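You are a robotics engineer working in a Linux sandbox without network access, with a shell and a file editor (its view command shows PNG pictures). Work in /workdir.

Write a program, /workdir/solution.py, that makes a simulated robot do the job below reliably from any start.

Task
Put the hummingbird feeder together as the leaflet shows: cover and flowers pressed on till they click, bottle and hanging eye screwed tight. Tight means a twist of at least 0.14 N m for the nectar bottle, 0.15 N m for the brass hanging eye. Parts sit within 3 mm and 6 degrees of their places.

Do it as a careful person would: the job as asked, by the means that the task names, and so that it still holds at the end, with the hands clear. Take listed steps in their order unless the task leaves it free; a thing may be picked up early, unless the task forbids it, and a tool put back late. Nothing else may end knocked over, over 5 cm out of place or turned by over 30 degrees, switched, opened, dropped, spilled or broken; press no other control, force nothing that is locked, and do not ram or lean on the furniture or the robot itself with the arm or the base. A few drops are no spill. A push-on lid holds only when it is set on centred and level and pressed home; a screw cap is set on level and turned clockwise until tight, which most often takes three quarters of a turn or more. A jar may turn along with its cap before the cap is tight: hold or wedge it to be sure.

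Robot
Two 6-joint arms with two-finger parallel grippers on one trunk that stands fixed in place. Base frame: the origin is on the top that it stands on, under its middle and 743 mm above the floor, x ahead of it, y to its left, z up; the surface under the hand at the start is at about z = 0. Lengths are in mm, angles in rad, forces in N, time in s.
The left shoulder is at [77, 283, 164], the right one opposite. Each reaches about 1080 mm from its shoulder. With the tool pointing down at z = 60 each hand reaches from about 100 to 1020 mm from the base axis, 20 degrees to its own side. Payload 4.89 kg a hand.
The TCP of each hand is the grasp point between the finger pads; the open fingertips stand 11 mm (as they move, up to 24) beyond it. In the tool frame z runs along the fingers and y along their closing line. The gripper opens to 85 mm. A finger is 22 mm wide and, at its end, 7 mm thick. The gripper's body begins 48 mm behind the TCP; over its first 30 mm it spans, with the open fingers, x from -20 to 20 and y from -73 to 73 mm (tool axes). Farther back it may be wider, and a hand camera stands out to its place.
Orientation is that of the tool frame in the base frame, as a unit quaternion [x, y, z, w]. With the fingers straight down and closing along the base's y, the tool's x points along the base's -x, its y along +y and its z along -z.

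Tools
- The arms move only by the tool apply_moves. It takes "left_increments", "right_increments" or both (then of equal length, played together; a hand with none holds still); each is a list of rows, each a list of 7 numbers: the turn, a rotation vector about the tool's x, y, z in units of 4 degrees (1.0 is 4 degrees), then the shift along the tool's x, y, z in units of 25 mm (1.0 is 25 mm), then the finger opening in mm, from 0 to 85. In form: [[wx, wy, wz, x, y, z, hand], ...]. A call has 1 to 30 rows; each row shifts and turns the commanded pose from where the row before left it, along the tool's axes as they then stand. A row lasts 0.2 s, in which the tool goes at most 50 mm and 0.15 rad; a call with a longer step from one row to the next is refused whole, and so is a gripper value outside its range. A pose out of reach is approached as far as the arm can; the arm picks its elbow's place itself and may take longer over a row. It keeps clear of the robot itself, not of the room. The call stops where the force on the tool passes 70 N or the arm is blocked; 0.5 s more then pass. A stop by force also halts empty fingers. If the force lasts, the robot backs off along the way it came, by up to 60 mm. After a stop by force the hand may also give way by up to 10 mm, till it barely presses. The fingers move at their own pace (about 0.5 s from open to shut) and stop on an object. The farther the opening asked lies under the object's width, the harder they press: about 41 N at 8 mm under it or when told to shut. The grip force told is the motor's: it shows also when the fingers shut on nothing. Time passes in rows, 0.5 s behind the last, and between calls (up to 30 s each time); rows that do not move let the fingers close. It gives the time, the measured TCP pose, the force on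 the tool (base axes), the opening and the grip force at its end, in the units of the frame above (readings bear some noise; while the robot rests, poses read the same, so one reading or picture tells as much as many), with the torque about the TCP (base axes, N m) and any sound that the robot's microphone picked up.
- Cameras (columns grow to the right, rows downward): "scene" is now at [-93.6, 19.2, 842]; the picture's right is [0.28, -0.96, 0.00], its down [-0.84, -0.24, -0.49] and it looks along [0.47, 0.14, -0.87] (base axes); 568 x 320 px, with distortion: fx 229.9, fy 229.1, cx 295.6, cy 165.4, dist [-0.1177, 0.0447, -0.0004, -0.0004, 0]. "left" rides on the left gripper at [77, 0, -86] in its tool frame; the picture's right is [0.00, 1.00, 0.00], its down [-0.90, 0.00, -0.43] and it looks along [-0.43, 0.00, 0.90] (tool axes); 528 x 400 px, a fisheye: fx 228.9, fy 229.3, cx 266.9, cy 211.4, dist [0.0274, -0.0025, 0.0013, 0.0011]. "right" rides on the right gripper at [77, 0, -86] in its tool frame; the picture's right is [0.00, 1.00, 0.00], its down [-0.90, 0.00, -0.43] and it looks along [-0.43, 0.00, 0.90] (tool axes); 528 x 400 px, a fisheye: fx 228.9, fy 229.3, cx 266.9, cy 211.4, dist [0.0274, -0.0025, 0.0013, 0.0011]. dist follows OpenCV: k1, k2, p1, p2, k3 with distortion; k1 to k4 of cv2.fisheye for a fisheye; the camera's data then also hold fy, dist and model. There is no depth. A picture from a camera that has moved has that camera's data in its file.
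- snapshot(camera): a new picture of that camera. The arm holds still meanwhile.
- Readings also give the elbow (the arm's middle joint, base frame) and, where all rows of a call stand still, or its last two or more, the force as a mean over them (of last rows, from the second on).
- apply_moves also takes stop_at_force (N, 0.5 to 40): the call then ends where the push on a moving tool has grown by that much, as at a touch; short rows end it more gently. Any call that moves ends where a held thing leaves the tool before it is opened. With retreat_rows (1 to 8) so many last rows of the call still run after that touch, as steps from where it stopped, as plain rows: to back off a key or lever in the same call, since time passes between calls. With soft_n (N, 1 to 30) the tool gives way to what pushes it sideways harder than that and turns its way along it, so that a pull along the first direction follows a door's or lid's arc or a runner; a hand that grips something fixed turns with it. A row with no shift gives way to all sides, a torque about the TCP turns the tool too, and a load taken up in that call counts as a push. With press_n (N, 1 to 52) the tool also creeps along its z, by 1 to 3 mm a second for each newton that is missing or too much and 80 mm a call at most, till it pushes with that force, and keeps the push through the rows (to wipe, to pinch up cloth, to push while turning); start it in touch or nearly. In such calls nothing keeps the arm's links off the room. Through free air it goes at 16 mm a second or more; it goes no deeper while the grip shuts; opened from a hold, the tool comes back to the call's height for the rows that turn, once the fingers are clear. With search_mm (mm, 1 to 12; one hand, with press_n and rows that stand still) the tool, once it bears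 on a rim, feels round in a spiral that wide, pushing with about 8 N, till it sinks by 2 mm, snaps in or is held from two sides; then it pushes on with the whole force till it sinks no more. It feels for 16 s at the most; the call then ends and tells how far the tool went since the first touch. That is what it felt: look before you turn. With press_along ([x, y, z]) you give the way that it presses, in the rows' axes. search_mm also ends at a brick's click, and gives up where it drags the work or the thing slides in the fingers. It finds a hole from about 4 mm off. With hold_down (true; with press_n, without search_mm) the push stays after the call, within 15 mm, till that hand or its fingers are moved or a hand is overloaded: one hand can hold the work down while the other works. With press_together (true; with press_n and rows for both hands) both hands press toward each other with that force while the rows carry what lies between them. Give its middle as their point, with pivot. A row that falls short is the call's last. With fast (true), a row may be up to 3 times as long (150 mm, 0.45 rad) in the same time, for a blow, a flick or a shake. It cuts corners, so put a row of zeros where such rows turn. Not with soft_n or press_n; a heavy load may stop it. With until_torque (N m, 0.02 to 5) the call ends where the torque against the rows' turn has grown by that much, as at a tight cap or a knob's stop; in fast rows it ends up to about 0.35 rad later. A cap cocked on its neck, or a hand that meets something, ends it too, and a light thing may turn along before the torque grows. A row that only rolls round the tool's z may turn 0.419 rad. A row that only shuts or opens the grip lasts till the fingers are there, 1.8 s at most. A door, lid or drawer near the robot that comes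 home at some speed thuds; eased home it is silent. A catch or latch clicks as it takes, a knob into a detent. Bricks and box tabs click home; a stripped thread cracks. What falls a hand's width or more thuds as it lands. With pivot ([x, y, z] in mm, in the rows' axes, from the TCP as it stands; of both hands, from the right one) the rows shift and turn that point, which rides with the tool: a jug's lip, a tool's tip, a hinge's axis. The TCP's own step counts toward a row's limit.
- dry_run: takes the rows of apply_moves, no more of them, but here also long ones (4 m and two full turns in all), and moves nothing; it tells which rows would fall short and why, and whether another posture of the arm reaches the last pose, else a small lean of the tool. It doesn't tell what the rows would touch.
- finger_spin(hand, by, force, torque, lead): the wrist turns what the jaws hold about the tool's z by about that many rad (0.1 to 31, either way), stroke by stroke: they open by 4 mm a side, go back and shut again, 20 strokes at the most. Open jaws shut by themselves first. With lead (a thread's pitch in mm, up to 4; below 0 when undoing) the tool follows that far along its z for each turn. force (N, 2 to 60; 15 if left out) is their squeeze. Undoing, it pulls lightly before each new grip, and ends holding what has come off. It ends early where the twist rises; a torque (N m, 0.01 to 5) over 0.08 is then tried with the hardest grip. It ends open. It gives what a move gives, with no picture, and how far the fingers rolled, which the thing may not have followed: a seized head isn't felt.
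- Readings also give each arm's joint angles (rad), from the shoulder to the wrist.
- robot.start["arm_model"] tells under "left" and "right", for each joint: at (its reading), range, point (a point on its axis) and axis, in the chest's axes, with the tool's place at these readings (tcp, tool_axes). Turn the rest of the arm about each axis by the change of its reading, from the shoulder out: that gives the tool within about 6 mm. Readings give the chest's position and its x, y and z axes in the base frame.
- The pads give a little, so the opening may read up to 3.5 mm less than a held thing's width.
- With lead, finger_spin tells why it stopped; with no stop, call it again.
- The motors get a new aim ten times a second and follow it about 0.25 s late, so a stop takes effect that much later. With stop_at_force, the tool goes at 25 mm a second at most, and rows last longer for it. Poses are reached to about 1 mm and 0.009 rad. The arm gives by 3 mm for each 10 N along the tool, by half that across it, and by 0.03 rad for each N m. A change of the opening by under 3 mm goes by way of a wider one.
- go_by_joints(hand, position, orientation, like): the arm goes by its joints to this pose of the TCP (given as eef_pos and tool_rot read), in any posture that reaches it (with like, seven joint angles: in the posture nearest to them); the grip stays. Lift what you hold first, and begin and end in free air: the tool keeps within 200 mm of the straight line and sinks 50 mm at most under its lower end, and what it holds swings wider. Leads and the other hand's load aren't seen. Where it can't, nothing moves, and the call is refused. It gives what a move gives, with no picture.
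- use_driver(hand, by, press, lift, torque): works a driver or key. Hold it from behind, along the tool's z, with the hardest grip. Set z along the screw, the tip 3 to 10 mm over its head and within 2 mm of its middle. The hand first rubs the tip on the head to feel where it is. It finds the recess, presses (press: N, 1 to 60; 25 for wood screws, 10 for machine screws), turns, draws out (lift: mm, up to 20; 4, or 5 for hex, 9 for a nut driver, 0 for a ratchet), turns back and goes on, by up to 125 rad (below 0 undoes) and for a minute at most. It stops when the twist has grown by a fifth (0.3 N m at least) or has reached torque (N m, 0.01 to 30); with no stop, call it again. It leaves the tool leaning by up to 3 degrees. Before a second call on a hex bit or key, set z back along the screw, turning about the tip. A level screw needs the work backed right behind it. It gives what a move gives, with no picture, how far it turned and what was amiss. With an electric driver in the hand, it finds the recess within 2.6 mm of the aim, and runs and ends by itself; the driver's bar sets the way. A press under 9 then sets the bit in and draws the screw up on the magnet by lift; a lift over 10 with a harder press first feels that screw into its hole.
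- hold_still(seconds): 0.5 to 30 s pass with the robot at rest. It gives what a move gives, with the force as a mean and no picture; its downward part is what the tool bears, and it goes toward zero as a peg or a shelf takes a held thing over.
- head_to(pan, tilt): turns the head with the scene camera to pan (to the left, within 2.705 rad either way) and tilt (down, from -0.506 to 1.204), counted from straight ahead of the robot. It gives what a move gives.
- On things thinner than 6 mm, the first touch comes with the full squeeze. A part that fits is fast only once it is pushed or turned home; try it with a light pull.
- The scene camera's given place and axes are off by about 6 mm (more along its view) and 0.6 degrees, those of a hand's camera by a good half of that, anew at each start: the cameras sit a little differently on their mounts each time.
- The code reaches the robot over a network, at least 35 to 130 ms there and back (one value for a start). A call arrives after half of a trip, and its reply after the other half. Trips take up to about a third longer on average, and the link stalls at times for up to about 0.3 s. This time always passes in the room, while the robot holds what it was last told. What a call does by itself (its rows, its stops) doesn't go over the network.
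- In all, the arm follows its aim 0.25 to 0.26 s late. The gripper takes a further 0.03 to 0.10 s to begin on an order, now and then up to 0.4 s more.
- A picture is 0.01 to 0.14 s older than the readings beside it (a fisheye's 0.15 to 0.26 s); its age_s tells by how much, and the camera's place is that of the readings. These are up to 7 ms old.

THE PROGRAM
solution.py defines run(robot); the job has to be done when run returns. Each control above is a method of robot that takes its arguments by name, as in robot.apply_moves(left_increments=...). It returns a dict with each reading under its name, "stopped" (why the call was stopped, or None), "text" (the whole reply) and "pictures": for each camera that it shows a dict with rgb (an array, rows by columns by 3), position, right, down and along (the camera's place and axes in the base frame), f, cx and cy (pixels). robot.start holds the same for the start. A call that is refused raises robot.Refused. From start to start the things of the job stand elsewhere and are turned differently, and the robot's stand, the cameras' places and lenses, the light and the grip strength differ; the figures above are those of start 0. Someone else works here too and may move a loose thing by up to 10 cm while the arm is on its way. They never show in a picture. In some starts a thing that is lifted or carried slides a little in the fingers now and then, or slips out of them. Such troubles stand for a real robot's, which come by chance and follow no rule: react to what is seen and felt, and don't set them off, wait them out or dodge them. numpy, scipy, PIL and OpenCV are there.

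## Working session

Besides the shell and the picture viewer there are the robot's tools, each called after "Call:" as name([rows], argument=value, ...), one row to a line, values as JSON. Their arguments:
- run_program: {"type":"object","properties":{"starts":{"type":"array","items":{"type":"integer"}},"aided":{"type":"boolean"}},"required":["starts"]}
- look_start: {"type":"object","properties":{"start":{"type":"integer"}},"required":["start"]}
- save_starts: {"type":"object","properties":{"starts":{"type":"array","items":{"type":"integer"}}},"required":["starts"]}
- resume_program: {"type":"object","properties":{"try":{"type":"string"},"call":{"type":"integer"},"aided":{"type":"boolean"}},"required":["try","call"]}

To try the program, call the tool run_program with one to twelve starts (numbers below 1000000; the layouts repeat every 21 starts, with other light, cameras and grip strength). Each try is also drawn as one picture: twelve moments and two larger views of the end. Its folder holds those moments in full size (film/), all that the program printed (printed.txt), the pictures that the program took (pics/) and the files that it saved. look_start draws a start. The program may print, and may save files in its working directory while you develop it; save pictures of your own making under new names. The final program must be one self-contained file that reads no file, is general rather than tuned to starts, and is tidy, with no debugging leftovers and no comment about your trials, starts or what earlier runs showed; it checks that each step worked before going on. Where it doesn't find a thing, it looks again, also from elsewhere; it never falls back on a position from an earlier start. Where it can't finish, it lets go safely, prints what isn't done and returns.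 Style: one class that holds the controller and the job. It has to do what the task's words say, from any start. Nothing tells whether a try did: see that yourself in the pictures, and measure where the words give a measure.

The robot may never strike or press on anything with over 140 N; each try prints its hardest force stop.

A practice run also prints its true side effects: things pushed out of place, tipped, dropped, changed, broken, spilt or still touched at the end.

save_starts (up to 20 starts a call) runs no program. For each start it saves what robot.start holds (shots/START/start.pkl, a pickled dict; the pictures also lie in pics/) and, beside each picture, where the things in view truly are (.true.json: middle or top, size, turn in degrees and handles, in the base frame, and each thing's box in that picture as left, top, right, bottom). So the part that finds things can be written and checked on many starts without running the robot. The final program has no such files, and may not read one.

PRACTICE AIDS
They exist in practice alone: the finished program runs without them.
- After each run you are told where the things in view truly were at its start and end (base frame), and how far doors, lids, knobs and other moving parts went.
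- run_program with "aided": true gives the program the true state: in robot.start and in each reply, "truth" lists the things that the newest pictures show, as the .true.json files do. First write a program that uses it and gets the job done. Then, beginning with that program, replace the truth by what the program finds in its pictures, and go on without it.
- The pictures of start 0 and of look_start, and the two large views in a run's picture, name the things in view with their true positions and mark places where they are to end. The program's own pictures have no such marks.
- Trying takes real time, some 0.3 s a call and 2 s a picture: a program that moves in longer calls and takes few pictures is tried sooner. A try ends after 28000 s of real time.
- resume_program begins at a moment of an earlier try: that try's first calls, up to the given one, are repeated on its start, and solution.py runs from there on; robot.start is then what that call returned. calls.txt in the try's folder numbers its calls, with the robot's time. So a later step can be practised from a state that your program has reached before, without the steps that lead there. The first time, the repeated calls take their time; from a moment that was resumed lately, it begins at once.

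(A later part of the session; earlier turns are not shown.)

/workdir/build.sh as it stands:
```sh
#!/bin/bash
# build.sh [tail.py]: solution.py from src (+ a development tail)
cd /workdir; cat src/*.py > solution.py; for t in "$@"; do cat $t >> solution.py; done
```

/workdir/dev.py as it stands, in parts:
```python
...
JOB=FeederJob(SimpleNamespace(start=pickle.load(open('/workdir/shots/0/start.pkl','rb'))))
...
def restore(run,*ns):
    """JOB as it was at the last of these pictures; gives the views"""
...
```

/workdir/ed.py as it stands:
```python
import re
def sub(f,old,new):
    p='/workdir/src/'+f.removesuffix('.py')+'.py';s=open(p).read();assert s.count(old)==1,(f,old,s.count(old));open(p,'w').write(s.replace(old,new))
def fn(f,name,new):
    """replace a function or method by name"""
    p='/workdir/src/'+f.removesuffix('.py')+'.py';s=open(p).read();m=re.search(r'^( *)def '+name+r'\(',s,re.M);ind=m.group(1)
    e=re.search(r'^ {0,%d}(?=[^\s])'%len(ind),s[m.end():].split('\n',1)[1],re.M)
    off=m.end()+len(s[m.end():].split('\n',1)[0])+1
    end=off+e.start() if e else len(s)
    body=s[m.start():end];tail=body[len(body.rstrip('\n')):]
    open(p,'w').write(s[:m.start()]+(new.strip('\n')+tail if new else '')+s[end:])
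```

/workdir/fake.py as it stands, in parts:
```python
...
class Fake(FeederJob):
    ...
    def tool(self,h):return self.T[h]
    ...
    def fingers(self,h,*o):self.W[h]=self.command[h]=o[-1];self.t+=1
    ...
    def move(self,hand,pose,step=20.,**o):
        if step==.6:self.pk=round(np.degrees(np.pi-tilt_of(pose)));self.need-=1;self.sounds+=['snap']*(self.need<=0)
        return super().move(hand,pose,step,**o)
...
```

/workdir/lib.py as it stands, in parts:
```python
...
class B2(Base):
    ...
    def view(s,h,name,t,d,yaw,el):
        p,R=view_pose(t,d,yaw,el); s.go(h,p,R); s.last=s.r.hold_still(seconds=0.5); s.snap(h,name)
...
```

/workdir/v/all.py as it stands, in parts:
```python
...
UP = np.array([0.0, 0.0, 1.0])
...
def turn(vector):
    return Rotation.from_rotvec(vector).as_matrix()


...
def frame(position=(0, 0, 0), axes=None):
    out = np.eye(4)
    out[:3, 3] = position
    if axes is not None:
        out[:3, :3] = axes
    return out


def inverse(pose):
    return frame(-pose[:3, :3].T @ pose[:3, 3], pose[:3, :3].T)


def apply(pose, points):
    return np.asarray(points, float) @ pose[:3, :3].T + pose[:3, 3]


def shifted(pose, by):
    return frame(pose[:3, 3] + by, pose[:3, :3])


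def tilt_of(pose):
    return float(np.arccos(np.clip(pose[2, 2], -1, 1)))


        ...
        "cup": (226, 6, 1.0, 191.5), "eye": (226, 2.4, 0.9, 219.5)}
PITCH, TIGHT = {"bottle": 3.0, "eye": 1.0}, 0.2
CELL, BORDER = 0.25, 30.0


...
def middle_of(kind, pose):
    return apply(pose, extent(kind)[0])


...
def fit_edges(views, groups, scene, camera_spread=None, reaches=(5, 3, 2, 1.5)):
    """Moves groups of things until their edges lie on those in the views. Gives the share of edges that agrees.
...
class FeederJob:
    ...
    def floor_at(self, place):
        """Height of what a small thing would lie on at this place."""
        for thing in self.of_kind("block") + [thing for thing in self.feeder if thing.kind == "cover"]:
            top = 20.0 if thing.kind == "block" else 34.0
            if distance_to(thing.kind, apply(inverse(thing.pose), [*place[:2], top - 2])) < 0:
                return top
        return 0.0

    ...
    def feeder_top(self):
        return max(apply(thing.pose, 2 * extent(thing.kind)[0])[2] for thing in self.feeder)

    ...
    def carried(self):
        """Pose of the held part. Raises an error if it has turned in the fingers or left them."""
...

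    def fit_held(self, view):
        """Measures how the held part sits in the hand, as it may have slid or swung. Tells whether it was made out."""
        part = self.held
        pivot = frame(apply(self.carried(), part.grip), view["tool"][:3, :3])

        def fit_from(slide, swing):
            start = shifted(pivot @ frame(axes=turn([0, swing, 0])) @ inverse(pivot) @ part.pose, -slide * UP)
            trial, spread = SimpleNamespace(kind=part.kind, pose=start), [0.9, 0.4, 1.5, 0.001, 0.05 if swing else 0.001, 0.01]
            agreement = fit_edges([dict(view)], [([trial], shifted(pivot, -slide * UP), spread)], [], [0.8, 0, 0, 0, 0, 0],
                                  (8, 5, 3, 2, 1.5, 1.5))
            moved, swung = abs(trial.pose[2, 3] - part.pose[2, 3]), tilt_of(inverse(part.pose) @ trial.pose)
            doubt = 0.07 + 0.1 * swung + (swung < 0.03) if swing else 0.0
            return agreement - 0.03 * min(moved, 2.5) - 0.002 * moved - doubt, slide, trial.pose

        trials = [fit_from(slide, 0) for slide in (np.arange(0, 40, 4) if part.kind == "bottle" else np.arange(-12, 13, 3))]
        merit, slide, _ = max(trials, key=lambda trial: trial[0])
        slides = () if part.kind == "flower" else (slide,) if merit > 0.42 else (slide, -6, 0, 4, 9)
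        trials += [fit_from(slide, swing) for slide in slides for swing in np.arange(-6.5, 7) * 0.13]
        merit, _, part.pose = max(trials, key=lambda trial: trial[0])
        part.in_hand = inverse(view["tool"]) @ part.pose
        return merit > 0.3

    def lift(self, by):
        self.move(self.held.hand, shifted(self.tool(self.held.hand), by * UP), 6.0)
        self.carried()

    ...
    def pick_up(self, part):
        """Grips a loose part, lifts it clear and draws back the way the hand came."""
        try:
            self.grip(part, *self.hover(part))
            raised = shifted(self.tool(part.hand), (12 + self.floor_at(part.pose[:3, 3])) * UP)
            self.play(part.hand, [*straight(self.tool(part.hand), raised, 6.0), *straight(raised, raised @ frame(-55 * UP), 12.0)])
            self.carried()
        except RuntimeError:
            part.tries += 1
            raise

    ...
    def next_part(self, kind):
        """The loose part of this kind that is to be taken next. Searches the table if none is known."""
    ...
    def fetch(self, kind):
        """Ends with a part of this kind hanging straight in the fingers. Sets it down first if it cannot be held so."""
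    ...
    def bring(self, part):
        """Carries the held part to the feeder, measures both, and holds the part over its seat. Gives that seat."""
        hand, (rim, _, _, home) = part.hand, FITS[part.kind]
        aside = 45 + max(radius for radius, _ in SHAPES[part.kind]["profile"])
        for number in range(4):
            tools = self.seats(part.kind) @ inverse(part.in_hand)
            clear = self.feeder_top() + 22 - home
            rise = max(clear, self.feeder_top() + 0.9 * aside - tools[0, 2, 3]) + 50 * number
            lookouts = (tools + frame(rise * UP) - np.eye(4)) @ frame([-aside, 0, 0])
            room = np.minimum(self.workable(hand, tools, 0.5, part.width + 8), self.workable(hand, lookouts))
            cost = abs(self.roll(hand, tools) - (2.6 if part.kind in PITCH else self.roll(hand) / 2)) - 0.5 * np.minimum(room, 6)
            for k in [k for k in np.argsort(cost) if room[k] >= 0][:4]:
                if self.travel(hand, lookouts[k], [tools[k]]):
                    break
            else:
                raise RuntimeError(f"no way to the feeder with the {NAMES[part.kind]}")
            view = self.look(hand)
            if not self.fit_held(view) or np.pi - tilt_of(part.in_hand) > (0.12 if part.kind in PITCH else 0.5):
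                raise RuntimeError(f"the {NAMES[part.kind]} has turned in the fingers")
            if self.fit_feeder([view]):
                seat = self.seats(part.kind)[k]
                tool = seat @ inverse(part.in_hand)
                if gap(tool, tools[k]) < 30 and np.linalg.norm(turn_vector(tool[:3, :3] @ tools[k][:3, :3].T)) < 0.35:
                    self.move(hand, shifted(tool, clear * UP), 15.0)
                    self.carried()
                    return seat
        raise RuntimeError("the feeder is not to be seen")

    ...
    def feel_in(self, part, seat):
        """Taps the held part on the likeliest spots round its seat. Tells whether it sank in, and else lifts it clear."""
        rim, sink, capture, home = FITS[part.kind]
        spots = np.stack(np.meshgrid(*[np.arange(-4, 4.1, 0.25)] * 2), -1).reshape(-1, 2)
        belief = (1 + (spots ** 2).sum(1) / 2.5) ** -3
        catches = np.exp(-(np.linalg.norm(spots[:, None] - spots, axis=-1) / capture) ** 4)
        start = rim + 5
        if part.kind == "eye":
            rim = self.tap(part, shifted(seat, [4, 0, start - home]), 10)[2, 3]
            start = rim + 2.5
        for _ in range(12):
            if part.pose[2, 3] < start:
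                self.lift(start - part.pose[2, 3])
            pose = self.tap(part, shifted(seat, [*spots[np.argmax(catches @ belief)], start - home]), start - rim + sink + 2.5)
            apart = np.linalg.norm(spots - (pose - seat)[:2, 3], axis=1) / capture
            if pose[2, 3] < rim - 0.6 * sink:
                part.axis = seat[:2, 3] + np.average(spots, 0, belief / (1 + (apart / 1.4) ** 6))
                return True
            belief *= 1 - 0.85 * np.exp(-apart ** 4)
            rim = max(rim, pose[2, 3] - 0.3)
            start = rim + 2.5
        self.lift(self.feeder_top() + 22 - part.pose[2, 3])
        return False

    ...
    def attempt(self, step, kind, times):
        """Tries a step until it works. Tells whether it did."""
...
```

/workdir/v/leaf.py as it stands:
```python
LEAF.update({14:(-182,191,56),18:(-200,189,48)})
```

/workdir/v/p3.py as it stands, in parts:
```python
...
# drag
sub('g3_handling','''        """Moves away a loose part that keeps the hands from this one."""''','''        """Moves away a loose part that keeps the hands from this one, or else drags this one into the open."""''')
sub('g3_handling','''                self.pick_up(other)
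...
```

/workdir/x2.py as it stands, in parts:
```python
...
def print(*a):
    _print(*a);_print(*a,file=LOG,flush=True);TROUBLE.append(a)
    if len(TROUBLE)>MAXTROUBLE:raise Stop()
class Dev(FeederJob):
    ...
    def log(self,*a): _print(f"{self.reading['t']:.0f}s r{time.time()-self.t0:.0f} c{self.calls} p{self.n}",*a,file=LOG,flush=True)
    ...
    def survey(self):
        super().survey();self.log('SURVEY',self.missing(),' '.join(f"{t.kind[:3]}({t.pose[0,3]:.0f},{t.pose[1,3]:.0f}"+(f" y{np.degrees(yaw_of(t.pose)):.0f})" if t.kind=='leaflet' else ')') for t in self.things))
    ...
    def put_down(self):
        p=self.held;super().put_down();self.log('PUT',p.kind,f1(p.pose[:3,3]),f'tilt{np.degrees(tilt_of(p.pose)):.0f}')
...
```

View /workdir/v/a.png

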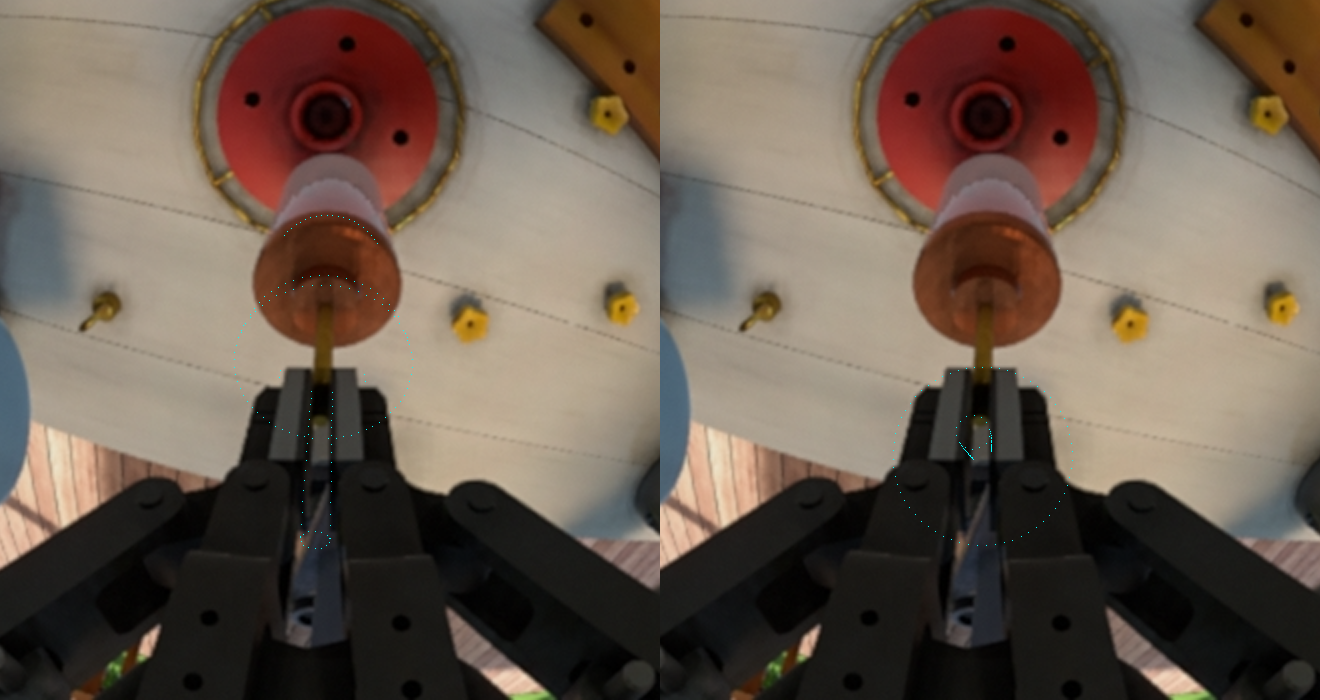

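```bash
cd /workdir && python3 - <<'P'
exec(open('ed.py').read())
fn('g3_handling','fit_held','''
    def fit_held(self, view):
        """Measures how the held part sits in the hand, as it may have slid or swung. Tells whether it was made out."""
        part, pads = self.held, view["tool"] @ frame(15 * UP)
        self.carried()

        def fit_from(slide, swing):
            start = pads @ frame(axes=turn([0, swing, 0])) @ inverse(pads) @ shifted(part.pose, -slide * UP)
            trial, spread = SimpleNamespace(kind=part.kind, pose=start), [0.9, 0.4, 1.5, 0.001, 0.05 if swing else 0.001, 0.01]
            agreement = fit_edges([dict(view)], [([trial], pads, spread)], [], [0.8, 0, 0, 0, 0, 0], (8, 5, 3, 2, 1.5, 1.5))
            moved, swung = abs(trial.pose[2, 3] - part.pose[2, 3]), tilt_of(inverse(part.pose) @ trial.pose)
            doubt = 0.07 + 0.1 * swung + (swung < 0.03) if swing else 0.0
            return agreement - 0.03 * min(moved, 2.5) - 0.002 * moved - doubt, slide, trial.pose

        slides = np.arange(0, ROD_SLIDE + 5, 4) if part.kind == "bottle" else np.arange(-12, 13, 3)
        trials = [fit_from(slide, 0) for slide in slides]
        merit, slide, _ = max(trials, key=lambda trial: trial[0])
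        slides = () if part.kind == "flower" else (slide,) if merit > 0.42 else (slide, *slides[::2])
        trials += [fit_from(slide, swing) for slide in slides for swing in np.arange(-6.5, 7) * 0.13]
        merit, _, pose = max(trials, key=lambda trial: trial[0])
        if merit > 0.25:
            part.pose, part.in_hand = pose, inverse(view["tool"]) @ pose
        return merit > 0.25
''')
sub('b_parts','PITCH, TIGHT = {"bottle": 3.0, "eye": 1.0}, 0.2\n','PITCH, TIGHT = {"bottle": 3.0, "eye": 1.0}, 0.2\nROD_SLIDE = 40.0  # how far the bottle\'s rod can slide through the fingers\n')
sub('g3_handling','(12 + self.floor_at(part.pose[:3, 3])) * UP)','(12 + self.floor_at(part.pose[:3, 3]) + ROD_SLIDE * (part.kind == "bottle")) * UP)')
sub('g4_job','''rise = max(clear, self.feeder_top() + 0.9 * aside - tools[0, 2, 3]) + 50 * number''','''rise = max(clear + ROD_SLIDE * (part.kind == "bottle"), self.feeder_top() + 0.9 * aside - tools[0, 2, 3]) + 50 * number''')
sub('g4_job','''            belief *= 1 - 0.85 * np.exp(-apart ** 4)
''','''            if pose[2, 3] > rim + 8:
                break
            belief *= 1 - 0.85 * np.exp(-apart ** 4)
''')
sub('g4_job','self.lift(self.feeder_top() + 22 - part.pose[2, 3])\n        return False','self.lift(max(self.feeder_top() - part.pose[2, 3], 0) + 22)\n        return False')
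P
cat > t42.py <<'P'
from dev import *
import re
for d in sorted(glob.glob('runs/03*')+glob.glob('runs/04*')):
    try:L=open(d+'/log.txt').read().split('\n')
    except:continue
    for i,l in enumerate(L):
        m=re.search(r' p(\d+)  held (\w+) shift \((.*?)\) deg \((.*?)\) err\((.*?)\) t(\d+)',l)
        if m and max(abs(float(x)) for g in m.groups()[2:5] for x in g.split())>3 and '042' not in d or m and '042_start69' in d and m[1]=='27':
            try:v,=restore(d,int(m[1]))
            except Exception as e:continue
            p=JOB.held;b=p.in_hand;t0=time.time();ok=JOB.fit_held(v)
            t=[t for t in v['truth'] if t['kind']==p.kind]
            if not t:continue
            t=min(t,key=lambda t:np.linalg.norm(middle_of(p.kind,p.pose)-t['centre']))
            print(d[5:],m[1],p.kind,'old',m[3],'|',m[4],'|',m[5],'t',m[6],'NEW',ok,(middle_of(p.kind,p.pose)-t['centre']).round(1),f'tilt{np.degrees(tilt_of(p.pose)):.0f} {time.time()-t0:.1f}s')
P
export OMP_NUM_THREADS=1; python3 t42.py
```

```text
030_start46 59 roof old 0.7 -0.0 3.2 | 0.1 -0.0 -0.0 | -0.1 5.4 -2.8 t 26 NEW False [-0.2  5.5  0.5] tilt0 2.7s
031_start47 21 bottle old 1.3 0.1 3.3 | 0.1 -0.2 0.0 | 0.7 -0.1 -0.5 t 1 NEW True [ 1.1 -0.   0.4] tilt0 0.8s
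033_start68 55 bottle old 1.4 0.1 18.4 | 0.0 0.4 0.0 | 0.9 -0.1 0.2 t 0 NEW True [ 0.7 -0.1  0.3] tilt0 0.8s
034_start49 26 flower old 2.2 0.0 -2.0 | 0.1 -0.2 -0.1 | 1.0 0.1 3.2 t 85 NEW True [0.8 0.1 0.1] tilt87 0.2s
036_start60 15 cover old -0.1 -0.2 4.0 | 0.2 -0.1 0.0 | -0.2 0.8 -0.4 t 0 NEW True [-0.3  0.8 -0.4] tilt0 0.8s
037_start56 38 eye old -5.1 0.2 7.5 | 0.0 0.0 -0.1 | -0.6 -0.2 -8.7 t 0 NEW True [-0.6 -0.4  0.2] tilt0 0.4s
037_start60 17 cover old -0.6 0.0 0.9 | 0.3 -18.8 0.6 | -0.6 0.4 -0.7 t 18 NEW True [-0.6  0.4 -0.8] tilt19 2.8s
037_start60 50 cup old 0.0 0.3 -4.8 | 0.2 0.7 0.0 | 0.5 0.1 0.0 t 1 NEW True [ 0.6 -0.1  0.1] tilt0 0.7s
037_start67 33 flower old 8.3 -0.0 -8.6 | -0.0 -0.1 -0.0 | 0.9 0.8 11.7 t 180 NEW True [-0.5  0.3 -7. ] tilt180 0.2s
037_start67 61 roof old 0.2 -0.1 1.3 | 2.1 21.7 -1.0 | -0.3 0.4 0.3 t 22 NEW False [-0.8  4.6  0.8] tilt0 2.2s
038_start63 25 flower old -2.4 0.1 3.7 | -0.0 0.0 -0.0 | 0.8 0.7 -4.5 t 1 NEW True [-0.3 -0.5 -0.5] tilt0 0.1s
038_start78 44 roof old 0.5 -0.0 9.6 | 0.2 -0.0 -0.0 | -0.0 -0.3 -0.8 t 0 NEW True [-0.  -0.3 -0.8] tilt0 0.5s
038_start83 50 roof old 1.5 0.2 3.5 | -0.0 -0.0 0.0 | -0.4 0.6 -0.8 t 0 NEW True [-0.4  0.6 -0.8] tilt0 0.5s
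038_start89 42 eye old -1.2 -0.0 -3.9 | -0.1 0.3 -0.0 | 2.3 -2.2 3.4 t 0 NEW True [ 2.2 -1.9 11.1] tilt0 2.0s
040_start111 29 flower old 0.5 -0.0 10.0 | 0.0 0.0 -0.0 | -1.4 -0.8 -56.7 t 4 NEW False [ -0.9  -0.7 -46.8] tilt0 0.2s
040_start111 58 cup old -0.8 -0.1 -7.0 | -0.1 1.2 -0.0 | -0.5 -1.3 2.5 t 1 NEW True [ 0.1 -0.7 -0.7] tilt2 2.6s
040_start83 38 bottle old 1.4 0.1 24.5 | 0.2 -0.5 0.0 | -0.0 0.6 1.4 t 0 NEW True [-0.3  0.2 -0.7] tilt0 0.7s
041_start74 21 bottle old -0.2 -0.0 -6.3 | 0.1 -45.3 0.3 | -58.7 -16.1 60.1 t 10 NEW True [-0.   0.5 -0.4] tilt10 2.8s
042_start69 27 bottle old 1.6 0.2 35.6 | -0.0 7.4 0.1 | -0.4 1.0 -0.7 t 7 NEW True [0.4 1.2 1.1] tilt7 2.0s
```

```bash
cd /workdir && python3 - <<'P'
exec(open('ed.py').read())
sub('g3_handling','''        part, pads = self.held, view["tool"] @ frame(15 * UP)
        self.carried()
''','''        part = self.held
        grip = apply(inverse(view["tool"]) @ self.carried(), part.grip)
        pads = view["tool"] @ frame([*grip[:2], np.clip(grip[2], 13, 20)])
''')
P
export OMP_NUM_THREADS=1; python3 t42.py | grep -E "roof|bottle|cover|eye"
```

```text
030_start46 59 roof old 0.7 -0.0 3.2 | 0.1 -0.0 -0.0 | -0.1 5.4 -2.8 t 26 NEW True [-0.7  1.2 -0.4] tilt24 1.7s
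031_start47 21 bottle old 1.3 0.1 3.3 | 0.1 -0.2 0.0 | 0.7 -0.1 -0.5 t 1 NEW True [ 1.1 -0.   0.4] tilt0 0.5s
033_start68 55 bottle old 1.4 0.1 18.4 | 0.0 0.4 0.0 | 0.9 -0.1 0.2 t 0 NEW True [ 0.7 -0.1  0.2] tilt0 0.5s
036_start60 15 cover old -0.1 -0.2 4.0 | 0.2 -0.1 0.0 | -0.2 0.8 -0.4 t 0 NEW True [-0.3  0.8 -0.4] tilt0 0.5s
037_start56 38 eye old -5.1 0.2 7.5 | 0.0 0.0 -0.1 | -0.6 -0.2 -8.7 t 0 NEW True [-0.6 -0.4  0.2] tilt0 0.3s
037_start60 17 cover old -0.6 0.0 0.9 | 0.3 -18.8 0.6 | -0.6 0.4 -0.7 t 18 NEW True [-0.6  0.4 -0.7] tilt19 2.1s
037_start67 61 roof old 0.2 -0.1 1.3 | 2.1 21.7 -1.0 | -0.3 0.4 0.3 t 22 NEW True [-0.9  0.7 -0. ] tilt20 1.8s
038_start78 44 roof old 0.5 -0.0 9.6 | 0.2 -0.0 -0.0 | -0.0 -0.3 -0.8 t 0 NEW True [-0.  -0.3 -0.7] tilt0 0.5s
038_start83 50 roof old 1.5 0.2 3.5 | -0.0 -0.0 0.0 | -0.4 0.6 -0.8 t 0 NEW True [-0.3  0.6 -0.9] tilt0 0.5s
038_start89 42 eye old -1.2 -0.0 -3.9 | -0.1 0.3 -0.0 | 2.3 -2.2 3.4 t 0 NEW True [ 1.5 -1.4  1.7] tilt0 1.5s
040_start83 38 bottle old 1.4 0.1 24.5 | 0.2 -0.5 0.0 | -0.0 0.6 1.4 t 0 NEW True [-0.4  0.2 -0.8] tilt0 0.7s
041_start74 21 bottle old -0.2 -0.0 -6.3 | 0.1 -45.3 0.3 | -58.7 -16.1 60.1 t 10 NEW True [-0.   0.5 -0.3] tilt10 2.7s
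042_start69 27 bottle old 1.6 0.2 35.6 | -0.0 7.4 0.1 | -0.4 1.0 -0.7 t 7 NEW True [0.4 1.2 1.1] tilt7 2.2s
```

```bash
cd /workdir && cat > x12.py <<'P'
CAP=1300;MAXTROUBLE=30
class Dev(Dev):
    def drop(self,arg):
        kind,lean=arg;self.grips=0
        part=self.fetch(kind);h=part.hand;self.log('DROP',kind,lean)
        if lean:self.move(h,self.tool(h)@frame(axes=turn([0,lean,0])))
        self.carried();self.fingers(h,part.width+12,part.width+12,0);self.carried()
    def refetch(self,kind):
        self.fetch(kind);self.log('NOTE REFETCHED',kind);self.put_down()
    def assemble(self):
        self.survey();rng=np.random.default_rng(int(abs(self.robot.start['left_eef_pos'][0])*10))
        for kind in rng.permutation(['eye','cup','flower']).tolist()[:2]+['bottle']+rng.permutation(['eye','cup']).tolist():
            if kind=='flower':
                k=['eye','cup','flower','cover','roof'][rng.integers(5)];p=self.next_part(k);self.attempt(self.drag,p,1);self.attempt(self.refetch,k,3);continue
            self.attempt(self.drop,(kind,rng.choice([-1,1])*{'eye':.9,'cup':1.,'bottle':.25}[kind]),1)
            self.log('NOTE RESULT',kind,self.attempt(self.refetch,kind,8))
P
./build.sh x2.py x12.py; export OMP_NUM_THREADS=1; python3 fake.py 0 5 | cut -c1-200; rm -f log.txt
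```

```text
0 t621 cpu21 coR flR flR flR flL boR roR11 cuR eyR
5 t711 cpu26 coR flR flR flR flR cuR23 >(267,377) eyR23 >(458,47) boR roL cuR eyR
```

Call:
run_program(starts=[0,2,3,6,8,10,14,12], aided=true)

```text
start 0: the program ran to its end; ended at 861 s after 386 calls; force stops 0; side effects: none; picture: runs/043_start0/film.png
truly, at the start (base frame, mm): nectar dish middle [300.0, 100.0, 15.0], turned -178.0 degrees; copper rain roof middle [276.0, 480.0, 18.0], turned -10.0 degrees; ant moat cup middle [151.0, 200.0, 14.0], turned -59.0 degrees; feeder cover middle [296.0, 287.0, 14.0], turned -81.0 degrees; feeding flower middle [166.0, 84.0, 10.0], turned 171.0 degrees; feeding flower middle [379.0, -200.0, 10.0], turned -152.0 degrees; feeding flower middle [211.0, -217.0, 10.0], turned 135.0 degrees; feeding flower middle [172.0, 0.0, 10.0], turned 2.0 degrees; nectar bottle middle [524.0, -2.0, 96.0], turned 149.0 degrees; brass hanging eye middle [452.0, 306.0, 23.0], turned 78.0 degrees; leaflet middle [613.0, 370.0, 133.0], turned -98.0 degrees; drying block middle [305.0, -115.0, 10.0], turned -90.0 degrees
truly, at the end (base frame, mm): nectar dish middle [300.0, 100.0, 15.0], turned -178.0 degrees; copper rain roof middle [276.0, 480.0, 18.0], turned -10.0 degrees; ant moat cup middle [454.0, -55.0, 14.0], turned -166.0 degrees; feeder cover middle [296.0, 287.0, 14.0], turned -81.0 degrees; feeding flower middle [166.0, 84.0, 10.0], turned 171.0 degrees; feeding flower middle [379.0, -200.0, 10.0], turned -152.0 degrees; feeding flower middle [211.0, -217.0, 10.0], turned 135.0 degrees; feeding flower middle [172.0, 0.0, 10.0], turned 2.0 degrees; nectar bottle middle [511.0, 44.0, 96.0], turned 154.0 degrees; brass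 hanging eye middle [409.0, -90.0, 23.0], turned -15.0 degrees
Trying again: the ant moat cup slipped out of the fingers
Trying again: the nectar bottle slipped out of the fingers
Trying again: the hanging eye slipped out of the fingers
Trying again: the hanging eye does not show clearly
Trying again: the fingers did not shut on the hanging eye
Trying again: the ant moat cup slipped out of the fingers
The feeder is put together.

start 2: the program ran to its end; ended at 1302 s after 621 calls; force stops 0; side effects: hb bottle is still touched; picture: runs/043_start2/film.png
truly, at the start (base frame, mm): nectar dish middle [359.0, 152.0, 15.0], turned -81.0 degrees; copper rain roof middle [367.0, 554.0, 18.0], turned -164.0 degrees; ant moat cup middle [190.0, 421.0, 14.0], turned -55.0 degrees; feeder cover middle [305.0, 340.0, 14.0], turned -90.0 degrees; feeding flower middle [200.0, 157.0, 10.0], turned -130.0 degrees; feeding flower middle [402.0, -126.0, 10.0], turned 47.0 degrees; feeding flower middle [195.0, -129.0, 10.0], turned 12.0 degrees; feeding flower middle [267.0, -180.0, 10.0], turned -69.0 degrees; nectar bottle middle [497.0, -6.0, 96.0], turned -38.0 degrees; brass hanging eye middle [444.0, 291.0, 23.0], turned 80.0 degrees; drying block middle [305.0, -65.0, 10.0], turned -90.0 degrees; leaflet middle [629.0, 366.0, 133.0], turned -105.0 degrees
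truly, at the end (base frame, mm): nectar dish middle [359.0, 152.0, 15.0], turned -81.0 degrees; copper rain roof middle [367.0, 554.0, 18.0], turned -164.0 degrees; ant moat cup middle [415.0, -61.0, 14.0], turned -92.0 degrees; feeder cover middle [305.0, 340.0, 14.0], turned -90.0 degrees; feeding flower middle [200.0, 157.0, 10.0], turned -130.0 degrees; feeding flower middle [434.0, -150.0, 9.0], turned 118.0 degrees; feeding flower middle [195.0, -129.0, 10.0], turned 12.0 degrees; feeding flower middle [267.0, -180.0, 10.0], turned -69.0 degrees; nectar bottle middle [566.0, 56.0, 133.0], turned -42.0 degrees; brass hanging eye middle [444.0, 291.0, 23.0], turned 80.0 degrees; leaflet middle [629.0, 366.0, 133.0], turned -105.0 degrees; drying block middle [305.0, -65.0, 10.0], turned -90.0 degrees
Trying again: the ant moat cup slipped out of the fingers
Trying again: the nectar bottle turned in the fingers
Trying again: the nectar bottle had to be searched for
Trying again: the fingers met something on the way to the nectar bottle
Trying again: the fingers met something on the way to the nectar bottle
Trying again: the nectar bottle does not stay upright
Trying again: the nectar bottle does not stay upright
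capped

start 3: the program ran to its end; ended at 502 s after 191 calls; force stops 0; side effects: hb bottle is still touched; picture: runs/043_start3/film.png
truly, at the start (base frame, mm): nectar dish middle [330.0, 32.0, 15.0], turned 3.0 degrees; copper rain roof middle [299.0, 527.0, 18.0], turned -56.0 degrees; ant moat cup middle [247.0, 348.0, 14.0], turned -88.0 degrees; feeder cover middle [136.0, 231.0, 14.0], turned -84.0 degrees; feeding flower middle [372.0, 163.0, 10.0], turned 178.0 degrees; feeding flower middle [176.0, 45.0, 10.0], turned 141.0 degrees; feeding flower middle [152.0, 106.0, 10.0], turned -40.0 degrees; feeding flower middle [148.0, -35.0, 10.0], turned -62.0 degrees; nectar bottle middle [221.0, -193.0, 96.0], turned 52.0 degrees; brass hanging eye middle [389.0, 242.0, 23.0], turned -149.0 degrees; leaflet middle [611.0, 308.0, 133.0], turned -97.0 degrees; drying block middle [308.0, -186.0, 10.0], turned -113.0 degrees
truly, at the end (base frame, mm): nectar dish middle [330.0, 32.0, 15.0], turned 3.0 degrees; copper rain roof middle [541.0, -24.0, 18.0], turned -143.0 degrees; ant moat cup middle [279.0, 212.0, 14.0], turned -28.0 degrees; feeder cover middle [136.0, 231.0, 14.0], turned -84.0 degrees; feeding flower middle [372.0, 163.0, 10.0], turned 178.0 degrees; feeding flower middle [176.0, 45.0, 10.0], turned 141.0 degrees; feeding flower middle [152.0, 106.0, 10.0], turned -40.0 degrees; feeding flower middle [148.0, -35.0, 10.0], turned -62.0 degrees; nectar bottle middle [296.0, -54.0, 123.0], turned 141.0 degrees; brass hanging eye middle [389.0, 242.0, 23.0], turned -149.0 degrees; drying block middle [308.0, -186.0, 10.0], turned -113.0 degrees
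Trying again: the ant moat cup slipped out of the fingers
Trying again: the nectar bottle slipped out of the fingers
Trying again: the nectar bottle had to be searched for
Trying again: no room to grip the nectar bottle
Trying again: no way to the nectar bottle
", line 1880, in refetch
    self.fetch(kind);self.log('NOTE REFETCHED',kind);self.put_down()
    ~~~~~~~~~~^^^^^^
  File "solution.py", line 1471, in fetch
    self.put_down()
    ~~~~~~~~~~~~~^^
  File "solution.py", line 1865, in put_down
    p=self.held;super().put_down();self.log('PUT',p.kind,f1(p.pose[:3,3]),f'tilt{np.degrees(tilt_of(p.pose)):.0f}')
                ~~~~~~~~~~~~~~~~^^
  File "solution.py", line 1371, in put_down
    for spot in self.free_spots(part)[:10]:
                ~~~~~~~~~~~~~~~^^^^^^
  File "solution.py", line 1361, in free_spots
    handy = (self.workable(part.hand, np.reshape(over, (-1, 4, 4)), 0.0, 60.0) > 5).reshape(-1, 16).mean(1)
             ~~~~~~~~~~~~~^^^^^^^^^^^^^^^^^^^^^^^^^^^^^^^^^^^^^^^^^^^^^^^^^^^^
  File "solution.py", line 910, in workable
    room = self.room(hand, poses, margin, opening)
  File "solution.py", line 886, in room
    return np.minimum(self.room_for_arm(hand, poses, self.bulk(hand, opening, 18.0)),
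                      ~~~~~~~~~~~~~~~~~^^^^^^^^^^^^^^^^^^^^^^^^^^^^^^^^^^^^^^^^^^^^^
  File "solution.py", line 873, in room_for_arm
    arm, tool = link_balls(links[:, 2:]), placed_balls(poses, balls)
                ~~~~~~~~~~^^^^^^^^^^^^^^
  File "solution.py", line 402, in link_balls
    return np.concatenate([centres, radii], -1).reshape(links.shape[:-2] + (-1, 4))
           ~~~~~~~~~~~~~~~~~~~~~~~~~~~~~~~~~~~~~~~~~~~~^^^^^^^^^^^^^^^^^^^^^^^^^^^^
ValueError: cannot reshape array of size 0 into shape (0,newaxis,4)

start 6: the program ran to its end; ended at 1316 s after 486 calls; force stops 0; side effects: hb moat on the floor; picture: runs/043_start6/film.png
truly, at the start (base frame, mm): nectar dish middle [364.0, 110.0, 15.0], turned -78.0 degrees; copper rain roof middle [206.0, 526.0, 18.0], turned 104.0 degrees; ant moat cup middle [274.0, 286.0, 14.0], turned -104.0 degrees; feeder cover middle [437.0, 369.0, 14.0], turned -166.0 degrees; feeding flower middle [209.0, 241.0, 10.0], turned -107.0 degrees; feeding flower middle [202.0, -103.0, 10.0], turned 71.0 degrees; feeding flower middle [419.0, -78.0, 10.0], turned 133.0 degrees; feeding flower middle [399.0, -138.0, 10.0], turned 84.0 degrees; nectar bottle middle [156.0, 108.0, 96.0], turned -128.0 degrees; brass hanging eye middle [191.0, 183.0, 23.0], turned -167.0 degrees; drying block middle [305.0, -115.0, 10.0], turned -90.0 degrees; leaflet middle [669.0, 291.0, 133.0], turned -81.0 degrees
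truly, at the end (base frame, mm): nectar dish middle [364.0, 110.0, 15.0], turned -78.0 degrees; copper rain roof middle [206.0, 526.0, 18.0], turned 104.0 degrees; feeder cover middle [437.0, 369.0, 14.0], turned -166.0 degrees; feeding flower middle [209.0, 241.0, 10.0], turned -107.0 degrees; feeding flower middle [202.0, -103.0, 10.0], turned 71.0 degrees; feeding flower middle [417.0, -78.0, 10.0], turned 132.0 degrees; feeding flower middle [399.0, -138.0, 10.0], turned 84.0 degrees; nectar bottle middle [144.0, 110.0, 96.0], turned -101.0 degrees; brass hanging eye middle [543.0, 63.0, 23.0], turned -15.0 degrees
Trying again: the hanging eye slipped out of the fingers
Trying again: the fingers did not shut on the hanging eye
Trying again: no room to grip the hanging eye
Trying again: the ant moat cup slipped out of the fingers
Trying again: the nectar bottle slipped out of the fingers
Trying again: no room to grip the nectar bottle
Trying again: the hanging eye slipped out of the fingers
Trying again: the fingers did not shut on the hanging eye
Trying again: the hanging eye turned in the fingers
Trying again: the ant moat cup slipped out of the fingers
Trying again: the ant moat cup had to be searched for
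capped

start 8: the program ran to its end; ended at 1324 s after 346 calls; force stops 0; side effects: none; picture: runs/043_start8/film.png
truly, at the start (base frame, mm): nectar dish middle [318.0, 42.0, 15.0], turned -85.0 degrees; copper rain roof middle [285.0, 527.0, 18.0], turned 143.0 degrees; ant moat cup middle [104.0, 223.0, 14.0], turned -161.0 degrees; feeder cover middle [387.0, 240.0, 14.0], turned -158.0 degrees; feeding flower middle [162.0, -204.0, 10.0], turned -109.0 degrees; feeding flower middle [164.0, -50.0, 10.0], turned -133.0 degrees; feeding flower middle [175.0, -127.0, 10.0], turned 43.0 degrees; feeding flower middle [388.0, -133.0, 10.0], turned -156.0 degrees; nectar bottle middle [420.0, -218.0, 96.0], turned 71.0 degrees; brass hanging eye middle [211.0, 280.0, 23.0], turned -90.0 degrees; leaflet middle [634.0, 316.0, 133.0], turned -86.0 degrees; drying block middle [305.0, -165.0, 10.0], turned -90.0 degrees
truly, at the end (base frame, mm): nectar dish middle [318.0, 42.0, 15.0], turned -85.0 degrees; copper rain roof middle [285.0, 527.0, 18.0], turned 143.0 degrees; ant moat cup middle [104.0, 223.0, 14.0], turned -161.0 degrees; feeder cover middle [318.0, 263.0, 14.0], turned -157.0 degrees; feeding flower middle [162.0, -204.0, 10.0], turned -109.0 degrees; feeding flower middle [164.0, -50.0, 10.0], turned -133.0 degrees; feeding flower middle [175.0, -127.0, 10.0], turned 43.0 degrees; feeding flower middle [388.0, -133.0, 10.0], turned -156.0 degrees; nectar bottle middle [498.0, -625.0, 7.0], turned -91.0 degrees; brass hanging eye middle [508.0, -68.0, 23.0], turned 150.0 degrees
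Trying again: the hanging eye slipped out of the fingers
Trying again: the fingers did not shut on the hanging eye
Trying again: the nectar bottle slipped out of the fingers
Trying again: the nectar bottle had to be searched for
Trying again: no nectar bottle was found
Trying again: no nectar bottle was found
capped

start 10: the program ran to its end; ended at 498 s after 203 calls; force stops 0; side effects: hb roof is still touched; picture: runs/043_start10/film.png
truly, at the start (base frame, mm): nectar dish middle [334.0, 184.0, 15.0], turned -88.0 degrees; copper rain roof middle [342.0, 637.0, 18.0], turned -108.0 degrees; ant moat cup middle [93.0, 264.0, 14.0], turned 38.0 degrees; feeder cover middle [244.0, 430.0, 14.0], turned -172.0 degrees; feeding flower middle [195.0, 95.0, 10.0], turned 39.0 degrees; feeding flower middle [203.0, 28.0, 10.0], turned -101.0 degrees; feeding flower middle [452.0, 48.0, 10.0], turned -74.0 degrees; feeding flower middle [200.0, -57.0, 10.0], turned -150.0 degrees; nectar bottle middle [363.0, -217.0, 96.0], turned 151.0 degrees; brass hanging eye middle [387.0, 339.0, 23.0], turned -180.0 degrees; leaflet middle [603.0, 437.0, 133.0], turned -89.0 degrees; drying block middle [333.0, -104.0, 10.0], turned -101.0 degrees
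truly, at the end (base frame, mm): nectar dish middle [334.0, 184.0, 15.0], turned -88.0 degrees; copper rain roof middle [341.0, 637.0, 85.0], turned -108.0 degrees; ant moat cup middle [93.0, 264.0, 14.0], turned 38.0 degrees; feeder cover middle [244.0, 430.0, 14.0], turned -172.0 degrees; feeding flower middle [195.0, 95.0, 10.0], turned 39.0 degrees; feeding flower middle [203.0, 28.0, 10.0], turned -101.0 degrees; feeding flower middle [452.0, 48.0, 10.0], turned -74.0 degrees; feeding flower middle [200.0, -57.0, 10.0], turned -150.0 degrees; nectar bottle middle [363.0, -217.0, 96.0], turned 151.0 degrees; brass hanging eye middle [546.0, 24.0, 8.0], turned -58.0 degrees; leaflet middle [603.0, 437.0, 133.0], turned -89.0 degrees
Trying again: the hanging eye slipped out of the fingers
Trying again: the hanging eye slipped out of the fingers
Trying again: the fingers did not shut on the hanging eye
Trying again: the fingers did not shut on the hanging eye
Trying again: the fingers did not shut on the hanging eye
Trying again: the hanging eye is no longer where it was
Trying again: the fingers did not shut on the hanging eye
Trying again: the right arm was held up on its way
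While setting a part down: the hanging eye slipped out of the fingers
Trying again: the fingers did not shut on the hanging eye
    ~~~~^^^^^^
  File "solution.py", line 1880, in refetch
    self.fetch(kind);self.log('NOTE REFETCHED',kind);self.put_down()
                                                     ~~~~~~~~~~~~~^^
  File "solution.py", line 1865, in put_down
    p=self.held;super().put_down();self.log('PUT',p.kind,f1(p.pose[:3,3]),f'tilt{np.degrees(tilt_of(p.pose)):.0f}')
                ~~~~~~~~~~~~~~~~^^
  File "solution.py", line 1371, in put_down
    for spot in self.free_spots(part)[:10]:
                ~~~~~~~~~~~~~~~^^^^^^
  File "solution.py", line 1361, in free_spots
    handy = (self.workable(part.hand, np.reshape(over, (-1, 4, 4)), 0.0, 60.0) > 5).reshape(-1, 16).mean(1)
             ~~~~~~~~~~~~~^^^^^^^^^^^^^^^^^^^^^^^^^^^^^^^^^^^^^^^^^^^^^^^^^^^^
  File "solution.py", line 910, in workable
    room = self.room(hand, poses, margin, opening)
  File "solution.py", line 886, in room
    return np.minimum(self.room_for_arm(hand, poses, self.bulk(hand, opening, 18.0)),
                      ~~~~~~~~~~~~~~~~~^^^^^^^^^^^^^^^^^^^^^^^^^^^^^^^^^^^^^^^^^^^^^
  File "solution.py", line 873, in room_for_arm
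    arm, tool = link_balls(links[:, 2:]), placed_balls(poses, balls)
                ~~~~~~~~~~^^^^^^^^^^^^^^
  File "solution.py", line 402, in link_balls
    return np.concatenate([centres, radii], -1).reshape(links.shape[:-2] + (-1, 4))
           ~~~~~~~~~~~~~~~~~~~~~~~~~~~~~~~~~~~~~~~~~~~~^^^^^^^^^^^^^^^^^^^^^^^^^^^^
ValueError: cannot reshape array of size 0 into shape (0,newaxis,4)

start 14: the program ran to its end; ended at 1209 s after 455 calls; force stops 0; side effects: hb moat on the floor; picture: runs/043_start14/film.png
truly, at the start (base frame, mm): nectar dish middle [253.0, 121.0, 15.0], turned 44.0 degrees; copper rain roof middle [-108.0, -119.0, 18.0], turned -65.0 degrees; ant moat cup middle [96.0, -238.0, 14.0], turned 167.0 degrees; feeder cover middle [153.0, -80.0, 14.0], turned -43.0 degrees; feeding flower middle [321.0, 361.0, 10.0], turned -142.0 degrees; feeding flower middle [493.0, 334.0, 10.0], turned -127.0 degrees; feeding flower middle [182.0, 250.0, 10.0], turned -121.0 degrees; feeding flower middle [332.0, 4.0, 10.0], turned 106.0 degrees; nectar bottle middle [463.0, 81.0, 96.0], turned 166.0 degrees; brass hanging eye middle [117.0, 21.0, 23.0], turned 53.0 degrees; drying block middle [396.0, 262.0, 10.0], turned 45.0 degrees
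truly, at the end (base frame, mm): nectar dish middle [253.0, 121.0, 15.0], turned 44.0 degrees; copper rain roof middle [-107.0, -119.0, 18.0], turned -66.0 degrees; feeder cover middle [153.0, -80.0, 14.0], turned -43.0 degrees; feeding flower middle [321.0, 361.0, 10.0], turned -142.0 degrees; feeding flower middle [493.0, 334.0, 10.0], turned -127.0 degrees; feeding flower middle [182.0, 250.0, 10.0], turned -121.0 degrees; feeding flower middle [332.0, 4.0, 10.0], turned 106.0 degrees; nectar bottle middle [473.0, 123.0, 96.0], turned -165.0 degrees; brass hanging eye middle [383.0, -10.0, 23.0], turned -15.0 degrees; drying block middle [396.0, 262.0, 10.0], turned 45.0 degrees
Trying again: no free spot for the rain roof
While setting a part down: no free spot for the rain roof
While setting a part down: no free spot for the rain roof
While setting a part down: no free spot for the rain roof
Trying again: no free spot for the rain roof
While setting a part down: no free spot for the rain roof
While setting a part down: no free spot for the rain roof
While setting a part down: no free spot for the rain roof
Trying again: no free spot for the rain roof
While setting a part down: no free spot for the rain roof
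While setting a part down: no free spot for the rain roof
While setting a part down: no free spot for the rain roof
Trying again: the ant moat cup slipped out of the fingers
Trying again: the nectar bottle slipped out of the fingers
Trying again: the hanging eye slipped out of the fingers
Trying again: the fingers did not shut on the hanging eye
Trying again: the hanging eye turned in the fingers
Trying again: the feeder is not to be seen
Trying again: the feeder is not to be seen
Trying again: the feeder is not to be seen
Trying again: the ant moat cup had to be searched for
Trying again: the feeder is not to be seen
Trying again: the feeder is not to be seen
Trying again: the feeder is not to be seen
Trying again: no ant moat cup was found
Trying again: the feeder is not to be seen
Trying again: the feeder is not to be seen
Trying again: the feeder is not to be seen
Trying again: no ant moat cup was found
Trying again: the feeder is not to be seen
Trying again: the feeder is not to be seen
capped

start 12: the program ran to its end; ended at 1157 s after 476 calls; force stops 0; side effects: none; picture: runs/043_start12/film.png
truly, at the start (base frame, mm): nectar dish middle [225.0, 140.0, 15.0], turned -6.0 degrees; copper rain roof middle [259.0, 588.0, 18.0], turned 156.0 degrees; ant moat cup middle [431.0, 563.0, 14.0], turned 116.0 degrees; feeder cover middle [301.0, 333.0, 14.0], turned -103.0 degrees; feeding flower middle [204.0, -31.0, 10.0], turned 92.0 degrees; feeding flower middle [293.0, -192.0, 10.0], turned -113.0 degrees; feeding flower middle [425.0, -60.0, 10.0], turned -158.0 degrees; feeding flower middle [204.0, -93.0, 10.0], turned 168.0 degrees; nectar bottle middle [373.0, 87.0, 96.0], turned -164.0 degrees; brass hanging eye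 middle [509.0, 181.0, 23.0], turned 84.0 degrees; leaflet middle [642.0, 438.0, 133.0], turned -84.0 degrees; drying block middle [305.0, -65.0, 10.0], turned -90.0 degrees
truly, at the end (base frame, mm): nectar dish middle [224.0, 140.0, 15.0], turned -6.0 degrees; copper rain roof middle [259.0, 588.0, 18.0], turned 156.0 degrees; ant moat cup middle [384.0, 231.0, 14.0], turned 171.0 degrees; feeder cover middle [301.0, 333.0, 14.0], turned -103.0 degrees; feeding flower middle [204.0, -31.0, 10.0], turned 92.0 degrees; feeding flower middle [293.0, -192.0, 10.0], turned -113.0 degrees; feeding flower middle [425.0, -60.0, 10.0], turned -158.0 degrees; feeding flower middle [204.0, -93.0, 10.0], turned 168.0 degrees; nectar bottle middle [4.0, 141.0, 96.0], turned -134.0 degrees; brass hanging eye middle [415.0, 28.0, 23.0], turned -135.0 degrees
Trying again: the hanging eye slipped out of the fingers
Trying again: the fingers did not shut on the hanging eye
Trying again: the fingers did not shut on the hanging eye
Trying again: the fingers did not shut on the hanging eye
Trying again: the fingers did not shut on the hanging eye
Trying again: the hanging eye is no longer where it was
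Trying again: the fingers did not shut on the hanging eye
Trying again: the fingers did not shut on the hanging eye
Trying again: the fingers did not shut on the hanging eye
Trying again: the ant moat cup slipped out of the fingers
Trying again: the nectar bottle slipped out of the fingers
Trying again: no room to grip the nectar bottle
Trying again: the hanging eye slipped out of the fingers
Trying again: the fingers did not shut on the hanging eye
Trying again: the fingers did not shut on the hanging eye
Trying again: the ant moat cup slipped out of the fingers
The feeder is put together.
```

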